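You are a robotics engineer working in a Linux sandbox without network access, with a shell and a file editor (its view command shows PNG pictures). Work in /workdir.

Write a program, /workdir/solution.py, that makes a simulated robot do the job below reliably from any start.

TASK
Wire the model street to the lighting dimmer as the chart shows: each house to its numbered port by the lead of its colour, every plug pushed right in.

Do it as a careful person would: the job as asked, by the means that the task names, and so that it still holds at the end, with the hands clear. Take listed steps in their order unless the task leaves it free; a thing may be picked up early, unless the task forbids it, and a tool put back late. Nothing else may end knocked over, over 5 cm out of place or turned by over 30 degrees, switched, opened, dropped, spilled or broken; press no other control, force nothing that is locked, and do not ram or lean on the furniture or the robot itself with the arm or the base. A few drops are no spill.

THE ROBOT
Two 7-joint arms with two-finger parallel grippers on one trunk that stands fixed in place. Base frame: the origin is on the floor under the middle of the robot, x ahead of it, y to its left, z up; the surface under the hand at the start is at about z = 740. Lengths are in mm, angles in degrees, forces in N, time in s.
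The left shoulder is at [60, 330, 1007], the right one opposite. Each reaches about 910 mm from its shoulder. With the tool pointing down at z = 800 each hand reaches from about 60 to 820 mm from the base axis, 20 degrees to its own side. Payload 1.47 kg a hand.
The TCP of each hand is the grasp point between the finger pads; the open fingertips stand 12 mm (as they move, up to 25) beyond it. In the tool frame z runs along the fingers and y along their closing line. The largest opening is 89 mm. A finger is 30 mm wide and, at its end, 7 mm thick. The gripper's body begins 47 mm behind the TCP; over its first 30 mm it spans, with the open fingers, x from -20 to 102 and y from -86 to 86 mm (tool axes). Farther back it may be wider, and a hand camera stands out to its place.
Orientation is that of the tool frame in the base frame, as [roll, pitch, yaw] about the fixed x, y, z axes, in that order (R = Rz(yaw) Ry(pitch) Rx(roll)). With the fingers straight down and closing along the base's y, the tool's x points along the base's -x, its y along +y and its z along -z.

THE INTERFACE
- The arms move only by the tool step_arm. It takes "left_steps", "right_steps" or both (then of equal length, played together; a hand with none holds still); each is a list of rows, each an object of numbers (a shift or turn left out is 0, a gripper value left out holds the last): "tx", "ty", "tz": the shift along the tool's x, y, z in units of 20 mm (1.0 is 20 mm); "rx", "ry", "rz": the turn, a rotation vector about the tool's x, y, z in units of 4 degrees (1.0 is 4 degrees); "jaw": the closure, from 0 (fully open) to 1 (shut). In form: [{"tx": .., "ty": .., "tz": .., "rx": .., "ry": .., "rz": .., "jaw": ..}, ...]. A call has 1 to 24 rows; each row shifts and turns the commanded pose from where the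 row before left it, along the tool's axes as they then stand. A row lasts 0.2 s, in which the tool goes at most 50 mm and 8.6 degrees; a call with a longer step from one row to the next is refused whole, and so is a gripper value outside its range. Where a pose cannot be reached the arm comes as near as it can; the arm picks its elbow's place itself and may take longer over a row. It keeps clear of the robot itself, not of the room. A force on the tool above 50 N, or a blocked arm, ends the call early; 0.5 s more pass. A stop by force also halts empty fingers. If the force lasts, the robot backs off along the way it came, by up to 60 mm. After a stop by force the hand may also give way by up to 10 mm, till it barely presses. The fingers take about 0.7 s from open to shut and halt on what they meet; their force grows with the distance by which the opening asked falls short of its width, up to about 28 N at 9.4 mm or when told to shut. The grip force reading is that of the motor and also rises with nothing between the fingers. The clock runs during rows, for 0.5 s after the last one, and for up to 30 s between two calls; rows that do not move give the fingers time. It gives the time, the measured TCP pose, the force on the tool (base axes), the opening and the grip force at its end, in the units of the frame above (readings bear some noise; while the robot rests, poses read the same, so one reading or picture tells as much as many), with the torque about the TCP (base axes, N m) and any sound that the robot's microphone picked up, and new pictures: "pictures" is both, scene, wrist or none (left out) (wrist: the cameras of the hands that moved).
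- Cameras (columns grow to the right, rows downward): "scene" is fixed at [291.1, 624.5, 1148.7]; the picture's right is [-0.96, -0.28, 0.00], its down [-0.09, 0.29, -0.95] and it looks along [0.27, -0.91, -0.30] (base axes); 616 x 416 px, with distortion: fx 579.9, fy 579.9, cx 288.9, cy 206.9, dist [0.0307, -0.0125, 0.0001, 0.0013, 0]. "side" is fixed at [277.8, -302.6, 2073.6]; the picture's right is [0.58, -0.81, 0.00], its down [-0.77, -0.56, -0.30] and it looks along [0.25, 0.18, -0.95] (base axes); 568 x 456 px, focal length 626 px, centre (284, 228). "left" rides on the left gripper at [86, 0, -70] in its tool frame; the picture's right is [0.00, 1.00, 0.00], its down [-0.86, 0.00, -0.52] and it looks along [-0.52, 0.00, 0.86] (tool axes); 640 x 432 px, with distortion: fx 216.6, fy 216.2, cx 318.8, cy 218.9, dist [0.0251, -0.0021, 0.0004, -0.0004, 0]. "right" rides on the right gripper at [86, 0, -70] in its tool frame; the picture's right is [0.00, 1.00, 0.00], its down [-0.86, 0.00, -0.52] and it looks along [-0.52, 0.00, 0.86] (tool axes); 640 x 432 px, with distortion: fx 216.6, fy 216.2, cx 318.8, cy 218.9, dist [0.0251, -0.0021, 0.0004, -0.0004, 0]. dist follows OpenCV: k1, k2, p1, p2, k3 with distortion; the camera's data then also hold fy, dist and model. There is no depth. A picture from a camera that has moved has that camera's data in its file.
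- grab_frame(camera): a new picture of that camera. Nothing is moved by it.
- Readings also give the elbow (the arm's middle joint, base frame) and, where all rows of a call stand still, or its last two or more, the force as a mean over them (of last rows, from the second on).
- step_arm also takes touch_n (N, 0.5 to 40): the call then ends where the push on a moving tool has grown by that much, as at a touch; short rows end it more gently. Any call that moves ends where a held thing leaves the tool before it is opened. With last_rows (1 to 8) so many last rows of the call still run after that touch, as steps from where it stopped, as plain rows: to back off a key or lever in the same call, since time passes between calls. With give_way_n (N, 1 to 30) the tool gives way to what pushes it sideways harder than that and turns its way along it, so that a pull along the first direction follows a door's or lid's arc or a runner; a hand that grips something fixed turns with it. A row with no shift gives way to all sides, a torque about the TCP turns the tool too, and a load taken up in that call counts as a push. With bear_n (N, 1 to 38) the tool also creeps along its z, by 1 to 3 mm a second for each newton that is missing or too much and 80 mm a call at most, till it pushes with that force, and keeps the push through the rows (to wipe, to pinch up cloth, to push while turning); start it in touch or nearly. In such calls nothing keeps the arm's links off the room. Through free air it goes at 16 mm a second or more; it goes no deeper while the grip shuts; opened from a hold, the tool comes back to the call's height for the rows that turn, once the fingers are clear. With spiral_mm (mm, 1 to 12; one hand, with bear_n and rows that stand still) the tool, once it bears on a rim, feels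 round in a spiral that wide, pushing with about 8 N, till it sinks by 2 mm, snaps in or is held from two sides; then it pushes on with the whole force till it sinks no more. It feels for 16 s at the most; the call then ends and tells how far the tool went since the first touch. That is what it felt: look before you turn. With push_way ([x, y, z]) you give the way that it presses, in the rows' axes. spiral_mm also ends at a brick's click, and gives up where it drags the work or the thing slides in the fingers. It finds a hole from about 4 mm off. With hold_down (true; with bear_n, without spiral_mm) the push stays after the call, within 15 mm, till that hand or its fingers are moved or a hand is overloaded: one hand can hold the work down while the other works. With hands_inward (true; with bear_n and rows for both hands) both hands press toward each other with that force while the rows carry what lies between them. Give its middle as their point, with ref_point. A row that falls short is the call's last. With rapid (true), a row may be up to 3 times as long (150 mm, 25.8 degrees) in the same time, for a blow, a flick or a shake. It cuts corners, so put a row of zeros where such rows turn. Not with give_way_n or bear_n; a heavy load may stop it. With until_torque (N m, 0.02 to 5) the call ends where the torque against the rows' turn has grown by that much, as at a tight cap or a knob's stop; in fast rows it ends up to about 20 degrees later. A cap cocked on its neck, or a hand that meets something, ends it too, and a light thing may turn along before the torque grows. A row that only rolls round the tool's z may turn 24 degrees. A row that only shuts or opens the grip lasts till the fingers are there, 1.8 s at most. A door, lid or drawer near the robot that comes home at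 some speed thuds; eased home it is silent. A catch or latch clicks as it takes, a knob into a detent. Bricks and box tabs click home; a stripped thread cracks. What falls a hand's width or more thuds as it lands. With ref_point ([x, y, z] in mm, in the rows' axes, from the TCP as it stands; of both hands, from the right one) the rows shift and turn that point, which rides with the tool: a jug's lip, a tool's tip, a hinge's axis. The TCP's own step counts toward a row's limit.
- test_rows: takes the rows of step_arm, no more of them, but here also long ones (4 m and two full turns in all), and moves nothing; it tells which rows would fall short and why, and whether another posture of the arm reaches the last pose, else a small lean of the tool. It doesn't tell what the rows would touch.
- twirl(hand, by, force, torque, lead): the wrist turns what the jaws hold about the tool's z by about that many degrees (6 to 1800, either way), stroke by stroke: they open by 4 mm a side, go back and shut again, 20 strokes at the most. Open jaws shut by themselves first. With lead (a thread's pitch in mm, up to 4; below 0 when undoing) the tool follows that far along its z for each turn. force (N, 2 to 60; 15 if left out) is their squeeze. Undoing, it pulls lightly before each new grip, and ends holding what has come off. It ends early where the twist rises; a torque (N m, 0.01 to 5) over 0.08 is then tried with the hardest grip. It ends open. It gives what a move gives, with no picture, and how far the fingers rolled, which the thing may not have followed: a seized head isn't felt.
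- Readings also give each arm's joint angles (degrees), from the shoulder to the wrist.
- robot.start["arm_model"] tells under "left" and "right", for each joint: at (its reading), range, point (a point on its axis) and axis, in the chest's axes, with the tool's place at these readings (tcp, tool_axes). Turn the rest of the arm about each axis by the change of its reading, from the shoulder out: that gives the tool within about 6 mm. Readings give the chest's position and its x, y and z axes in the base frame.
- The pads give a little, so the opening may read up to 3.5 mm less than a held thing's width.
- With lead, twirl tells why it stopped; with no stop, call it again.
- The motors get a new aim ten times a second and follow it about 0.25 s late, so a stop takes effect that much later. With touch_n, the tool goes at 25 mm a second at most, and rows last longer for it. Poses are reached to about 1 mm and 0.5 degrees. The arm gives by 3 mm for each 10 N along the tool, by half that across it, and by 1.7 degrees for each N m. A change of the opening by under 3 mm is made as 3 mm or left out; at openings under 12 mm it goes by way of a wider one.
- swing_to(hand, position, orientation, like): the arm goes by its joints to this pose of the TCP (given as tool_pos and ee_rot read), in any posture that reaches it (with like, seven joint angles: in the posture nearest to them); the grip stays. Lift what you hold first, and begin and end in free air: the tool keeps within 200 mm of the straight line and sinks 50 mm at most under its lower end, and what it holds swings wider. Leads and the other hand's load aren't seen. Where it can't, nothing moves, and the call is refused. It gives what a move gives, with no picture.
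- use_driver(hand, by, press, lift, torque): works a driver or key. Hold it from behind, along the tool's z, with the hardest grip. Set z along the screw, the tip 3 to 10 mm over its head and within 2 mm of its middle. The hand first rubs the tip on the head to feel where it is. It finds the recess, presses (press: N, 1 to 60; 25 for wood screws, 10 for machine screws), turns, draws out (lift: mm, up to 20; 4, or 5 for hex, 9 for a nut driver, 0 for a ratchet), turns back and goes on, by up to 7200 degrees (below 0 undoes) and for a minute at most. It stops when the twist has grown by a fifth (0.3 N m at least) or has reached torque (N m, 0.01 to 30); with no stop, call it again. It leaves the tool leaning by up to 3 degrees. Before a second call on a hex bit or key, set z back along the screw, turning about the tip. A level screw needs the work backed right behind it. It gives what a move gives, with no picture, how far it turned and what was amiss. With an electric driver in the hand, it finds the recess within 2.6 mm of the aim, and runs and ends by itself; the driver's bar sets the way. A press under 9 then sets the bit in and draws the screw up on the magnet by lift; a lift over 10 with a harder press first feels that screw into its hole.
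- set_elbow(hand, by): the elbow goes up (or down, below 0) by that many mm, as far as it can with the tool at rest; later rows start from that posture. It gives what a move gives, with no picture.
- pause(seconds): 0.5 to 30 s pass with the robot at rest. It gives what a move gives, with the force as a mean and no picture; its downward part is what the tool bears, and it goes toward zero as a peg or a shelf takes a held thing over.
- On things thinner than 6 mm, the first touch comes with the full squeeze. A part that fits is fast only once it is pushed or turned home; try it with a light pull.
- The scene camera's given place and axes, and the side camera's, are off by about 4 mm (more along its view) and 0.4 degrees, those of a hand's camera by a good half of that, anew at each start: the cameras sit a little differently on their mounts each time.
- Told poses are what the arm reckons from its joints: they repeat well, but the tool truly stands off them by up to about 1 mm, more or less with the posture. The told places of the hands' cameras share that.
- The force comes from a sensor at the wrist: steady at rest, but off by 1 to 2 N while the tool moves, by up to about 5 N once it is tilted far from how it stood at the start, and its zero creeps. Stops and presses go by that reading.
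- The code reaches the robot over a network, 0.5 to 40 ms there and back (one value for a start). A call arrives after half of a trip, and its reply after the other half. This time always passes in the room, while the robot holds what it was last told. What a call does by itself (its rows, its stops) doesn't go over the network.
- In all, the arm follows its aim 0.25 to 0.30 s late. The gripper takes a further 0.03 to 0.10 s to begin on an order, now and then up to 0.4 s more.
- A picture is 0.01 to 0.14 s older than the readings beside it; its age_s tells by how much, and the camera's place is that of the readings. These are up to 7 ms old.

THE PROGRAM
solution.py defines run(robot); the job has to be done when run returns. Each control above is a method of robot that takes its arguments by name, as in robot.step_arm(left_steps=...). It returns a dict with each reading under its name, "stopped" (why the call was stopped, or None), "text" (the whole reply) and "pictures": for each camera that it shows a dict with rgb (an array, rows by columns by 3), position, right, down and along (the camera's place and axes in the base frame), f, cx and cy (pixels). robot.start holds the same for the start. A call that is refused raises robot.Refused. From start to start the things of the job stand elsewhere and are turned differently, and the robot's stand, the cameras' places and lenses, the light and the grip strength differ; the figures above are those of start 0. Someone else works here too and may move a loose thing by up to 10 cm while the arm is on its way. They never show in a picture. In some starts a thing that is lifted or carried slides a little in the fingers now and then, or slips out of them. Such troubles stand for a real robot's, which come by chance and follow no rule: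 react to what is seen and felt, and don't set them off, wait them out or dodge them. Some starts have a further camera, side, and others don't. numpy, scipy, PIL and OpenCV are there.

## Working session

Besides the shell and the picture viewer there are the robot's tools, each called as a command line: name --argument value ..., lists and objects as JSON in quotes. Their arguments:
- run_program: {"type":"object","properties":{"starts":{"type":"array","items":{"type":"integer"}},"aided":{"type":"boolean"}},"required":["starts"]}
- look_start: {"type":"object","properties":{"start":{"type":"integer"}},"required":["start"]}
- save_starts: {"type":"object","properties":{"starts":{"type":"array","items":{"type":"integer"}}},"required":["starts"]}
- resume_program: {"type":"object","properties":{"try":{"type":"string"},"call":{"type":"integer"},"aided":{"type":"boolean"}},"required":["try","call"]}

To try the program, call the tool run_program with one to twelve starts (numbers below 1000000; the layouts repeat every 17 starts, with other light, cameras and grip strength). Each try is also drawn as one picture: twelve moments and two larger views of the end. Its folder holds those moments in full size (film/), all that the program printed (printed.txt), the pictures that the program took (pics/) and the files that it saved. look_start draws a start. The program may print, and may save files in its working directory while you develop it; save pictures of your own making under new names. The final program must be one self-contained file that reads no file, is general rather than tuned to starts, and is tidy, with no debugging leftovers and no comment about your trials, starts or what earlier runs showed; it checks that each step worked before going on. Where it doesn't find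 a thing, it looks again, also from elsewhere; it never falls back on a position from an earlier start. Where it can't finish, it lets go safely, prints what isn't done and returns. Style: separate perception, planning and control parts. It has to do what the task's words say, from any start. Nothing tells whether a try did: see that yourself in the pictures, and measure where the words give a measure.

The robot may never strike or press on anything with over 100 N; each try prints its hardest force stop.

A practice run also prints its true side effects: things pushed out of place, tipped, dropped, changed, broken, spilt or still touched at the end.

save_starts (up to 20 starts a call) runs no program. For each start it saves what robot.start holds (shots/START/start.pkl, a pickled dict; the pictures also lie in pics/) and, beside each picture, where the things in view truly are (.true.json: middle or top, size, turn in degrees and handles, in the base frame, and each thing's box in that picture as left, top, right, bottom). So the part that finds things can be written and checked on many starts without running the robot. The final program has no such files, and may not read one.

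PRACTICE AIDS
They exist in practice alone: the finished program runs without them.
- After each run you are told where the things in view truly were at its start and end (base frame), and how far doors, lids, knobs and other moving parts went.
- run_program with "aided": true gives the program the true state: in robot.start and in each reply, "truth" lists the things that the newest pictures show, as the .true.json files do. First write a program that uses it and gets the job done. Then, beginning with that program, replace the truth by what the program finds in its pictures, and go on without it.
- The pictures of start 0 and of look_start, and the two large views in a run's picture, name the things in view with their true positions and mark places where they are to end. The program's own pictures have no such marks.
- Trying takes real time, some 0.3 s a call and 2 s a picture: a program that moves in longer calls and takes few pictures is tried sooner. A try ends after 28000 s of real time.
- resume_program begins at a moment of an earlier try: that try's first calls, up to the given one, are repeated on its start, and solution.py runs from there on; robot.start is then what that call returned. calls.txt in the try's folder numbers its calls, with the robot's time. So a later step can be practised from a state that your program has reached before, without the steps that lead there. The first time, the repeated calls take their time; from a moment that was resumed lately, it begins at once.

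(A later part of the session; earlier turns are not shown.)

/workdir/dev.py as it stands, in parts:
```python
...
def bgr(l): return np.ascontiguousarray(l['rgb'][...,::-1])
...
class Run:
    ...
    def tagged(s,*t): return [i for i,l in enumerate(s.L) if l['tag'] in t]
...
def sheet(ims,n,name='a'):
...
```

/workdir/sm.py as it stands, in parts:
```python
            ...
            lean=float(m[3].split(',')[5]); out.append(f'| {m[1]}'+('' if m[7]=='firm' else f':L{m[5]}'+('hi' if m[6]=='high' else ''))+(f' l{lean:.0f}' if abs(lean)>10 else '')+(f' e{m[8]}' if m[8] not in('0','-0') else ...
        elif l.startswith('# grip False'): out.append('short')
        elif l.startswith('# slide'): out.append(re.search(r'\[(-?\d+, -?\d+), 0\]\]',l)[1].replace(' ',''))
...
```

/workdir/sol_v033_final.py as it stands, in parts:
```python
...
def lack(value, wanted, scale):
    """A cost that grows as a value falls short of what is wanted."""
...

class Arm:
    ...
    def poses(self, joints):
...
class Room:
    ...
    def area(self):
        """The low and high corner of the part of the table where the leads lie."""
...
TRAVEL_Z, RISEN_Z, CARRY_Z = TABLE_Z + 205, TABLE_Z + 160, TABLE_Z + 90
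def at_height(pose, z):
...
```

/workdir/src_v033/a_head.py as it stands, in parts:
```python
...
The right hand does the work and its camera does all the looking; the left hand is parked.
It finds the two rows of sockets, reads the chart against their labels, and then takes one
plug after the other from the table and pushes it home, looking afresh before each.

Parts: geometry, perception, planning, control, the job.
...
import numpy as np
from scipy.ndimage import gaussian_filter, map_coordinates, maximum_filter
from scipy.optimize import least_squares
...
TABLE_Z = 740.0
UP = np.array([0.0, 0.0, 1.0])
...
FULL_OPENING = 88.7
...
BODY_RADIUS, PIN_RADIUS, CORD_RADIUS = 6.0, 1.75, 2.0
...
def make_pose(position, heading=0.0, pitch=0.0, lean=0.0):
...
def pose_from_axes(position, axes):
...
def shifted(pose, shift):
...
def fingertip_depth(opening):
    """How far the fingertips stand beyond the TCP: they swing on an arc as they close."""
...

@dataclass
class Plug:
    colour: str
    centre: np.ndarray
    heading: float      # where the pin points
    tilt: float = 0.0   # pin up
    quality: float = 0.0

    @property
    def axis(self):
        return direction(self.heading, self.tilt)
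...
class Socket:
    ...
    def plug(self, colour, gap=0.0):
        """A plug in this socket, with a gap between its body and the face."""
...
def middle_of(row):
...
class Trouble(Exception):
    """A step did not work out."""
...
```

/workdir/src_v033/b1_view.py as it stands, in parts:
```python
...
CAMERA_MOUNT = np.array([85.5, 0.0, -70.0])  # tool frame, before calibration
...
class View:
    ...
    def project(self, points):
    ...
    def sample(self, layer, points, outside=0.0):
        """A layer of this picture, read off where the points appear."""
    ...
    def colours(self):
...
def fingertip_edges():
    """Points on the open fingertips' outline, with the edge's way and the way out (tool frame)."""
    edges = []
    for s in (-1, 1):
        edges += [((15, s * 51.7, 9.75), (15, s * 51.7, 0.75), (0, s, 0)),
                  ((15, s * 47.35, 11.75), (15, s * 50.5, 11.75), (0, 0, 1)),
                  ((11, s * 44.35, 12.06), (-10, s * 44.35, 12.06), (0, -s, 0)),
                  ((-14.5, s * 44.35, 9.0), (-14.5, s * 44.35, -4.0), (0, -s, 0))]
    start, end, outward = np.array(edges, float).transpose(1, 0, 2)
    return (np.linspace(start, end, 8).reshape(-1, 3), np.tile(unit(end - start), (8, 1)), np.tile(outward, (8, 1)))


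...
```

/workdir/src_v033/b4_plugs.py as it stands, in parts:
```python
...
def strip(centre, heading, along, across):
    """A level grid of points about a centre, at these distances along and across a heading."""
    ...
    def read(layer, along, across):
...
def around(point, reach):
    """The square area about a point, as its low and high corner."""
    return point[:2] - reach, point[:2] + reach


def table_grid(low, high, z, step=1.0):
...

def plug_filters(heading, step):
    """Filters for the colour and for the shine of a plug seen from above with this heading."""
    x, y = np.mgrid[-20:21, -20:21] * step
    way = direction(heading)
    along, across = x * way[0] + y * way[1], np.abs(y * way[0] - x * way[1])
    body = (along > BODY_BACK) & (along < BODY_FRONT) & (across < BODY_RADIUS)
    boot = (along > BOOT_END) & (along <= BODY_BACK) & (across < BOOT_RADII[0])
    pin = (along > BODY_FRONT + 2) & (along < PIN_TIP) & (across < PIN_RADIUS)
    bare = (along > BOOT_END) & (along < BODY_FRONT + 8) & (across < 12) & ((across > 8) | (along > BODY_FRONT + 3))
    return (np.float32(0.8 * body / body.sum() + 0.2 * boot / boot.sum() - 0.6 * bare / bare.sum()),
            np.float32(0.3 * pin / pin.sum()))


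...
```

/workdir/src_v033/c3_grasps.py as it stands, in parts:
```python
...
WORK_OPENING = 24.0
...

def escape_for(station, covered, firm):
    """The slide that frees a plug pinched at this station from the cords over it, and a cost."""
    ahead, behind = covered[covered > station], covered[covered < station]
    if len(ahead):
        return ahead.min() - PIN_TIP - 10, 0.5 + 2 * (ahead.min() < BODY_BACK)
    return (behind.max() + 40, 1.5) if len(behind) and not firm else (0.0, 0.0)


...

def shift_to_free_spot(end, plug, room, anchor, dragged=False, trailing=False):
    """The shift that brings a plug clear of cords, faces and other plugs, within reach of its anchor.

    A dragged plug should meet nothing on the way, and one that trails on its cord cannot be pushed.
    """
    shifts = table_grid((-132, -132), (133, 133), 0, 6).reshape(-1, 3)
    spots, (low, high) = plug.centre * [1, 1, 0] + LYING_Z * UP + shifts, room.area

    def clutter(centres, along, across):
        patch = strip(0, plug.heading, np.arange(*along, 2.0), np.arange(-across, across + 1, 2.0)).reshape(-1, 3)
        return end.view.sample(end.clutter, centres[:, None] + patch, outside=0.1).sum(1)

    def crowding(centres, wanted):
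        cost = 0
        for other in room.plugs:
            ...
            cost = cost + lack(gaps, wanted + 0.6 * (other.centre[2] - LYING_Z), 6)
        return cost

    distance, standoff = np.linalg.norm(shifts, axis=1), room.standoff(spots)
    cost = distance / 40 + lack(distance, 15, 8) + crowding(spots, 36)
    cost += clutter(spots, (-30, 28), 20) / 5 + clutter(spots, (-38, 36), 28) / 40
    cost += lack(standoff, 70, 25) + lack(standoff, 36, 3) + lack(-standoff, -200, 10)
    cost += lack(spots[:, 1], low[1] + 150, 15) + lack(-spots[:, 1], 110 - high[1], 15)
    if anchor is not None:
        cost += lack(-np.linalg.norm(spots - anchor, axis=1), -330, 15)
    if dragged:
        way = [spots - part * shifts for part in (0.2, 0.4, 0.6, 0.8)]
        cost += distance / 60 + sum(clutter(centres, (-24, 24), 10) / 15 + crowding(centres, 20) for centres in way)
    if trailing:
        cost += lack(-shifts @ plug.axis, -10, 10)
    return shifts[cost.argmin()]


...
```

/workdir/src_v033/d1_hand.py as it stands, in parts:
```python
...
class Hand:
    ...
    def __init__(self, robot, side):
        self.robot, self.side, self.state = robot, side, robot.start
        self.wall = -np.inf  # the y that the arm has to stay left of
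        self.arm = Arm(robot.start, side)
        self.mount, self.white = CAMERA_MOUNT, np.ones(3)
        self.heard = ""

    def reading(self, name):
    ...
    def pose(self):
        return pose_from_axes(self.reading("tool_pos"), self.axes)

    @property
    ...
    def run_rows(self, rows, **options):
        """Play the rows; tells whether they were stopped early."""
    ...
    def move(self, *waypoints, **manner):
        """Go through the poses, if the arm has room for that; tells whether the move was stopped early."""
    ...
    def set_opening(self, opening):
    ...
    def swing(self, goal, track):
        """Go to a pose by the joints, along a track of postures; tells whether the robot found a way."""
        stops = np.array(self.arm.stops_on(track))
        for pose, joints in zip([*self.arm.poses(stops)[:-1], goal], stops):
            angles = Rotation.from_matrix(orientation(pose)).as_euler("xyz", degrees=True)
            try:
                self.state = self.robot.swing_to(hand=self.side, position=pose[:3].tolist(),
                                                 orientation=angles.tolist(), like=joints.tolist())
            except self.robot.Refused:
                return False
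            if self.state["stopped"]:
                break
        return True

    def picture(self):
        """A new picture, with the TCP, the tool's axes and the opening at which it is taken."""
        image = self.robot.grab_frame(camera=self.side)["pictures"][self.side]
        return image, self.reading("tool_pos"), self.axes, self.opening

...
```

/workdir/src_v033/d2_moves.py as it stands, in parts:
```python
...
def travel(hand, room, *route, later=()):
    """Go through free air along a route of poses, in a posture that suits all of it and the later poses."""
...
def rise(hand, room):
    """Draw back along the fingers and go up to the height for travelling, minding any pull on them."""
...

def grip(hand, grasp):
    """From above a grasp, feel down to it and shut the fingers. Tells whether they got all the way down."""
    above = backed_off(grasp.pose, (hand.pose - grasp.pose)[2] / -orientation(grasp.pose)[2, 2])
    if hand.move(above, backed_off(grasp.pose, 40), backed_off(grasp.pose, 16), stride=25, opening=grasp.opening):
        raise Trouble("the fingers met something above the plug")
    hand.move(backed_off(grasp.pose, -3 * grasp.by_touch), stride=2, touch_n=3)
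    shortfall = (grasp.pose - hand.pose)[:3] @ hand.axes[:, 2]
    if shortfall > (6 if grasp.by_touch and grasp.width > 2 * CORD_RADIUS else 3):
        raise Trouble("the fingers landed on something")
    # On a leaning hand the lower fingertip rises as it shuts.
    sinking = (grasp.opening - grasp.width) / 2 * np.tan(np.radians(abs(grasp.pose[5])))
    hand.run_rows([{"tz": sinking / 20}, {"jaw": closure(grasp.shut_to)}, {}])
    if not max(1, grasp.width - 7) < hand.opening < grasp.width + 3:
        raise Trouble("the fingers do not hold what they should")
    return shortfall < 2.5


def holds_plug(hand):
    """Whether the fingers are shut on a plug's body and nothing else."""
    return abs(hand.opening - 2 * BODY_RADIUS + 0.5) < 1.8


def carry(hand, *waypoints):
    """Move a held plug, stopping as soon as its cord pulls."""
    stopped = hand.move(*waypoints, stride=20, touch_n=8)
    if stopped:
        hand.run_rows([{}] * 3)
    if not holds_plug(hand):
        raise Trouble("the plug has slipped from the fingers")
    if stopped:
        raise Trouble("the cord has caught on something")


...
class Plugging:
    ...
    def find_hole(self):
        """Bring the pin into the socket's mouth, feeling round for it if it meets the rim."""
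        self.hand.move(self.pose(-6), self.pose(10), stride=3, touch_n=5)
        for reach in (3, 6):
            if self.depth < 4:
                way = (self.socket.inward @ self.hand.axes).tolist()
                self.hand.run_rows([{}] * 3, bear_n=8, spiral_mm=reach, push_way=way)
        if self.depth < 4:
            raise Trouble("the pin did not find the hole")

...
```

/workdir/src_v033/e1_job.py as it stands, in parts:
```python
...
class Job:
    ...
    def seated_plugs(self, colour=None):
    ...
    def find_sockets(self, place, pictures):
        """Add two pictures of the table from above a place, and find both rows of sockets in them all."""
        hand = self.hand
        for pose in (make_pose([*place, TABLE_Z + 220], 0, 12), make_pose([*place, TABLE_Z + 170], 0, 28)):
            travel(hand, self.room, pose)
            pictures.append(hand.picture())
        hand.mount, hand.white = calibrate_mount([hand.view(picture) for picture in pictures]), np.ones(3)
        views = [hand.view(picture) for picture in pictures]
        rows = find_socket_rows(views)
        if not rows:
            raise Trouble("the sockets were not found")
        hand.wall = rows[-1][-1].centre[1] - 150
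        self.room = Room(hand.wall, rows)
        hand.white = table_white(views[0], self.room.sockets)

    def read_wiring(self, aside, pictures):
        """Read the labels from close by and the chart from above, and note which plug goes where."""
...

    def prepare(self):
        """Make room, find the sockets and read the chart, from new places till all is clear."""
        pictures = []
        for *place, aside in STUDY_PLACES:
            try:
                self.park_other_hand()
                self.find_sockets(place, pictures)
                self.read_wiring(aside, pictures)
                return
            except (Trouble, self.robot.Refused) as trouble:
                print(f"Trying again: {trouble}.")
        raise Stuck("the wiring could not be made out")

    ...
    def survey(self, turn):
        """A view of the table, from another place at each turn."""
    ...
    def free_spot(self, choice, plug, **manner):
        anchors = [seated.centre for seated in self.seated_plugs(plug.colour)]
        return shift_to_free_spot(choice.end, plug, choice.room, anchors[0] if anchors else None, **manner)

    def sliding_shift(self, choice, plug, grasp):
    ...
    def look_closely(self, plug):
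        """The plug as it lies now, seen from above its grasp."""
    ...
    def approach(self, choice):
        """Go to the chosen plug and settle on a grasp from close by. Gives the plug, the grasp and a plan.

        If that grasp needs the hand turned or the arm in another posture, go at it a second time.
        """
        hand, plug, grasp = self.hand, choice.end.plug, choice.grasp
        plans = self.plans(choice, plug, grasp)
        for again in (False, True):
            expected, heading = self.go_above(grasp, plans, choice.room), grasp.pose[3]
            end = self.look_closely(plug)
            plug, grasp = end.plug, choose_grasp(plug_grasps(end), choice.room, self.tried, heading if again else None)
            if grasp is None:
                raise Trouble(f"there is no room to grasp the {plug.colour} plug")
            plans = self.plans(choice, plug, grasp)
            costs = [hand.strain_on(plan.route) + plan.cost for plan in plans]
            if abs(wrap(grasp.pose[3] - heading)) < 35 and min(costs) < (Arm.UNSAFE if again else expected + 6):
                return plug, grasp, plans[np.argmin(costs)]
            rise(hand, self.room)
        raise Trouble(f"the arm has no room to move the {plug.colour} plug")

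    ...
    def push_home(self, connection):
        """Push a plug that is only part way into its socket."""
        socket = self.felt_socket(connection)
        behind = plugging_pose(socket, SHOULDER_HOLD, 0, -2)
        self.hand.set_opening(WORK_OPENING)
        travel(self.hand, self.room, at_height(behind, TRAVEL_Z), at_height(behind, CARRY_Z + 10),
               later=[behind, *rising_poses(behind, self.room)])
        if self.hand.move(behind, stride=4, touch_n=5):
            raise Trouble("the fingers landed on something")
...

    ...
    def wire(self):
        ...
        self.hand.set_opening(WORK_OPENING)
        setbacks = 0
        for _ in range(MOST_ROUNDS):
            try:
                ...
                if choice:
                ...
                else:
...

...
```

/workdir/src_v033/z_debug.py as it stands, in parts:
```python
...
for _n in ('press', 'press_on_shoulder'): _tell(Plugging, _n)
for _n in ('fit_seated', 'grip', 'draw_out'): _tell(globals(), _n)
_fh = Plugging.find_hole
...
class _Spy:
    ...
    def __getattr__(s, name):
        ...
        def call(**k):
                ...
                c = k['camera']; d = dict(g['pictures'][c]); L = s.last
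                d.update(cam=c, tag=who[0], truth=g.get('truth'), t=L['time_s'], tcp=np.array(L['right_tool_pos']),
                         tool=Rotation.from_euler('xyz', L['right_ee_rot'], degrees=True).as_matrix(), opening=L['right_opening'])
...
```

```bash
cd /workdir && cat > sub.py <<'P'
def sub(f, old, new):
    p='/workdir/src/'+f; s=open(p).read()
    assert s.count(old)==1,(f,old,s.count(old))
    open(p,'w').write(s.replace(old,new))
P
python3 - <<'P'
from sub import sub
sub('a_head.py','from scipy.ndimage import gaussian_filter,','from scipy.ndimage import distance_transform_edt, gaussian_filter,')
sub('a_head.py','''It finds the two rows of sockets, reads the chart against their labels, and then takes one
plug after the other from the table and pushes it home, looking afresh before each.
''','''It finds the two rows of sockets, reads the chart against their labels and feels the table's
height. Then it takes one plug after the other and pushes it home, looking afresh before each.
''')
sub('b1_view.py','''        edges += [((15, s * 51.7, 9.75), (15, s * 51.7, 0.75), (0, s, 0)),
                  ((15, s * 47.35, 11.75), (15, s * 50.5, 11.75), (0, 0, 1)),
                  ((11, s * 44.35, 12.06), (-10, s * 44.35, 12.06), (0, -s, 0)),
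                  ((-14.5, s * 44.35, 9.0), (-14.5, s * 44.35, -4.0), (0, -s, 0))]
''','''        edges += [((15, s * 51.7, 8.05), (15, s * 51.7, -0.95), (0, s, 0)),
                  ((15, s * 47.35, 10.05), (15, s * 50.5, 10.05), (0, 0, 1)),
                  ((11, s * 44.35, 10.35), (-10, s * 44.35, 10.35), (0, -s, 0)),
                  ((-14.5, s * 44.35, 7.3), (-14.5, s * 44.35, -5.7), (0, -s, 0))]
''')
sub('b4_plugs.py','''def plug_filters(heading, step):''','''def barest_spot(view, area):
    """The point of the table in an area that lies farthest from all leads."""
    grid = table_grid(area[0] - 60, area[1] + 60, TABLE_Z, 2)
    bare = view.sample(view.clear - sum(view.colours.values()), grid) > 0.7
    room = distance_transform_edt(bare)[30:-30, 30:-30]
    return grid[30:-30, 30:-30][np.unravel_index(room.argmax(), room.shape)]


def plug_filters(heading, step):''')

sub('d1_hand.py','''        self.mount, self.white = CAMERA_MOUNT, np.ones(3)
''','''        self.mount, self.white = CAMERA_MOUNT, np.ones(3)
        self.height_error = 0.0  # how much too high the arm tells its tool to be, going by the table
''')
sub('d1_hand.py','''        return pose_from_axes(self.reading("tool_pos"), self.axes)
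''','''        return pose_from_axes(self.reading("tool_pos") - self.height_error * UP, self.axes)
''')
sub('d1_hand.py','''zip([*self.arm.poses(stops)[:-1], goal], stops)''','''zip([*self.arm.poses(stops)[:-1], shifted(goal, self.height_error * UP)], stops)''')
sub('d1_hand.py','''return image, self.reading("tool_pos"), self.axes, self.opening''','''return image, self.pose[:3], self.axes, self.opening''')

sub('d2_moves.py','''def grip(hand, grasp):''','''def feel_table(hand, room, spot):
    """Touch the table at a bare spot. Gives how much higher than expected the fingertips find it."""
    resting = make_pose(spot + fingertip_depth(hand.opening) * UP)
    travel(hand, room, at_height(resting, TRAVEL_Z), shifted(resting, 22 * UP), later=[resting])
    touched = hand.move(shifted(resting, -12 * UP), stride=2, touch_n=3)
    error = hand.pose[2] - resting[2]
    rise(hand, room)
    if not touched:
        raise Trouble("the table was not felt")
    return error


def holds_plug(hand):
    """Whether the fingers are shut on a plug's body and nothing else."""
    return abs(hand.opening - 2 * BODY_RADIUS + 0.5) < 1.8


def check_hold(hand):
    if not holds_plug(hand):
        raise Trouble("the plug has slipped from the fingers")


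def grip(hand, grasp):''')
sub('d2_moves.py','''    if not max(1, grasp.width - 7) < hand.opening < grasp.width + 3:
        raise Trouble("the fingers do not hold what they should")
    return shortfall < 2.5


def holds_plug(hand):
    """Whether the fingers are shut on a plug's body and nothing else."""
    return abs(hand.opening - 2 * BODY_RADIUS + 0.5) < 1.8
''','''    if not (holds_plug(hand) or max(1, grasp.width - 7) < hand.opening < grasp.width + 3):
        raise Trouble("the fingers do not hold what they should")
    return shortfall < 2.5
''')
sub('d2_moves.py','''        hand.run_rows([{}] * 3)
    if not holds_plug(hand):
        raise Trouble("the plug has slipped from the fingers")
    if stopped:''','''        hand.run_rows([{}] * 3)
    check_hold(hand)
    if stopped:''')
sub('d2_moves.py','''            if self.depth < 4:
                way = (self.socket.inward @ self.hand.axes).tolist()
                self.hand.run_rows([{}] * 3, bear_n=8, spiral_mm=reach, push_way=way)
        if self.depth < 4:''','''            if self.depth < 4 and holds_plug(self.hand):
                way = (self.socket.inward @ self.hand.axes).tolist()
                self.hand.run_rows([{}] * 3, bear_n=8, spiral_mm=reach, push_way=way)
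        check_hold(self.hand)
        if self.depth < 4:''')

sub('c3_grasps.py','''def shift_to_free_spot(end, plug, room, anchor, dragged=False, trailing=False):
    """The shift that brings a plug clear of cords, faces and other plugs, within reach of its anchor.

    A dragged plug should meet nothing on the way, and one that trails on its cord cannot be pushed.
    """''','''def shift_to_free_spot(choice, plug, anchors, tried, dragged=False, trailing=False):
    """The shift that brings a plug clear of cords, faces and other plugs, within reach of its anchors.

    The spot has to look free from afar and from close by, as cords also hang in the air.
    A dragged plug should meet nothing on the way, and one that trails on its cord cannot be pushed.
    """''')
sub('c3_grasps.py','''    shifts = table_grid((-132, -132), (133, 133), 0, 6).reshape(-1, 3)
''','''    room, shifts = choice.room, table_grid((-132, -132), (133, 133), 0, 6).reshape(-1, 3)
''')
sub('c3_grasps.py','''        return end.view.sample(end.clutter, centres[:, None] + patch, outside=0.1).sum(1)
''','''        return np.max([end.view.sample(end.clutter, centres[:, None] + patch, outside=unseen).sum(1)
                       for end, unseen in ((choice.end, 0.1), (choice.close_up, 0.0)) if end], 0)
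''')
sub('c3_grasps.py','''    if anchor is not None:
        cost += lack(-np.linalg.norm(spots - anchor, axis=1), -330, 15)
''','''    cost += sum(lack(-np.linalg.norm(spots - anchor.centre, axis=1), -330, 15) for anchor in anchors)
    cost += sum(lack(np.linalg.norm(spots[:, :2] - grasp.pose[:2], axis=1), 45, 20) for grasp in tried)
''')
sub('c3_grasps.py','''def escape_for(station, covered, firm):''','''@dataclass
class Choice:
    """A plug to deal with, as a survey shows it, and the room with the other plugs in it."""
    end: LeadEnd
    room: Room
    grasp: Grasp
    close_up: LeadEnd = None


def escape_for(station, covered, firm):''')
sub('e1_job.py','''@dataclass
class Choice:
    """A plug to deal with, as a survey shows it, and the room with the other plugs in it."""
    end: LeadEnd
    room: Room
    grasp: Grasp


''','')
sub('e1_job.py','''        anchors = [seated.centre for seated in self.seated_plugs(plug.colour)]
        return shift_to_free_spot(choice.end, plug, choice.room, anchors[0] if anchors else None, **manner)
''','''        return shift_to_free_spot(choice, plug, self.seated_plugs(plug.colour), self.tried, **manner)
''')
sub('e1_job.py','''            end = self.look_closely(plug)
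''','''            end = choice.close_up = self.look_closely(plug)
''')
sub('e1_job.py','''        hand = self.hand
        for pose in (make_pose([*place, TABLE_Z + 220], 0, 12)''','''        hand = self.hand
        hand.set_opening(FULL_OPENING)
        for pose in (make_pose([*place, TABLE_Z + 220], 0, 12)''')
sub('e1_job.py','''    def prepare(self):
        """Make room, find the sockets and read the chart, from new places till all is clear."""''','''    def level(self):
        """Feel the table before each row and reckon all heights from it; the lower touch is the one on bare wood."""
        self.hand.set_opening(WORK_OPENING)
        view = self.survey(0)
        spots = [barest_spot(view, around(middle_of(row) - 135 * row[0].inward, [65, 120])) for row in self.room.rows]
        self.hand.height_error = min(feel_table(self.hand, self.room, spot) for spot in spots)
        for socket in self.room.sockets:
            socket.centre = socket.centre - self.hand.height_error * UP

    def prepare(self):
        """Make room, find the sockets, read the chart and feel the table, from new places till all is clear."""''')
sub('e1_job.py','''; the lower touch is the one on bare wood."""''','''. The higher touch may be on a cord."""''')
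sub('e1_job.py','''                self.read_wiring(aside, pictures)
''','''                self.read_wiring(aside, pictures)
                self.level()
''')
sub('e1_job.py','''        self.hand.set_opening(WORK_OPENING)
        setbacks = 0
''','''        setbacks = 0
''')
sub('b4_plugs.py','''"""The square area about a point, as its low and high corner."""''','''"""The area within a reach of a point along x and y, as its low and high corner."""''')
sub('z_debug.py',"for _n in ('fit_seated', 'grip', 'draw_out')","for _n in ('fit_seated', 'grip', 'draw_out', 'feel_table')")
sub('z_debug.py',"tcp=np.array(L['right_tool_pos']),","tcp=np.array(L['right_tool_pos']) - _JOB[0].hand.height_error * UP,")
P
sed -i "s|        elif l.startswith('# grip False')|        elif l.startswith('# feel_table'): out.append('T'+l.split()[2])\n&|" sm.py
./mk.sh; awk 'length>120{print FILENAME":"FNR": "$0}' src/[a-y]*.py
cat > e28.py <<'P'
from dev import *
import re
ims=[]; out=[]
for d in sorted(glob.glob('runs/029*')+glob.glob('runs/031*')+glob.glob('runs/030*')):
    run,st=re.match(r'runs/(\d+)_start(\d+)',d).groups(); R=Run(run,st); v=R.view(R.tagged('survey')[0])
    spots=[barest_spot(v,around(middle_of(row)-135*row[0].inward,[65,120])) for row in R.rows]
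    im=bgr(R.L[R.tagged('survey')[0]]).copy()
    for s in spots: cv2.polylines(im,[np.int32(v.project(strip(s,0,[-15,15],[-19,19]).reshape(-1,3)[[0,1,3,2]]))],True,(255,0,255))
    ims.append(cv2.resize(im[40:260,100:540],(300,150)))
sheet(ims[:30],5)
P
python3 e28.py
```

```text
(no output)
```

View /workdir/v/a.png

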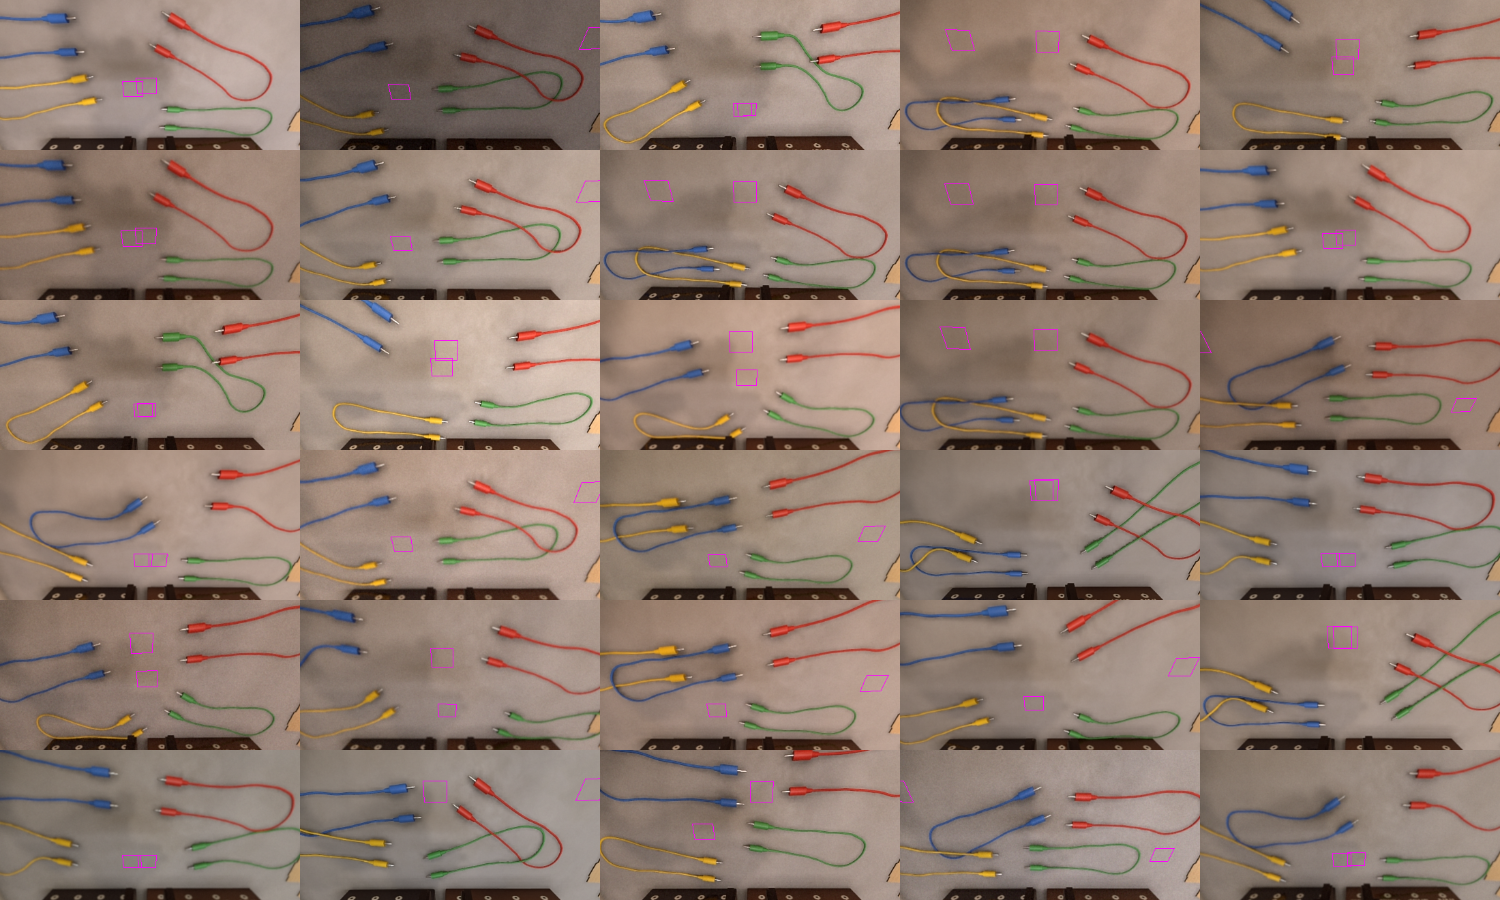

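```bash
cd /workdir && python3 - <<'P'
from sub import sub
sub('e1_job.py','''        """Feel the table before each row and reckon all heights from it. The higher touch may be on a cord."""
''','''        """Feel the table at two spots and reckon all heights from the lower touch, as the other may be on a cord."""
''')
sub('e1_job.py','''        spots = [barest_spot(view, around(middle_of(row) - 135 * row[0].inward, [65, 120])) for row in self.room.rows]
''','''        spots = [barest_spot(view, around(self.room.middle + [-135, aside, 0], 60)) for aside in (60, -60)]
''')
sub('b4_plugs.py','''"""The area within a reach of a point along x and y, as its low and high corner."""''','''"""The square area about a point, as its low and high corner."""''')
P
./mk.sh; awk 'length>120{print FILENAME":"FNR": "$0}' src/[a-y]*.py
```

```text
(no output)
```

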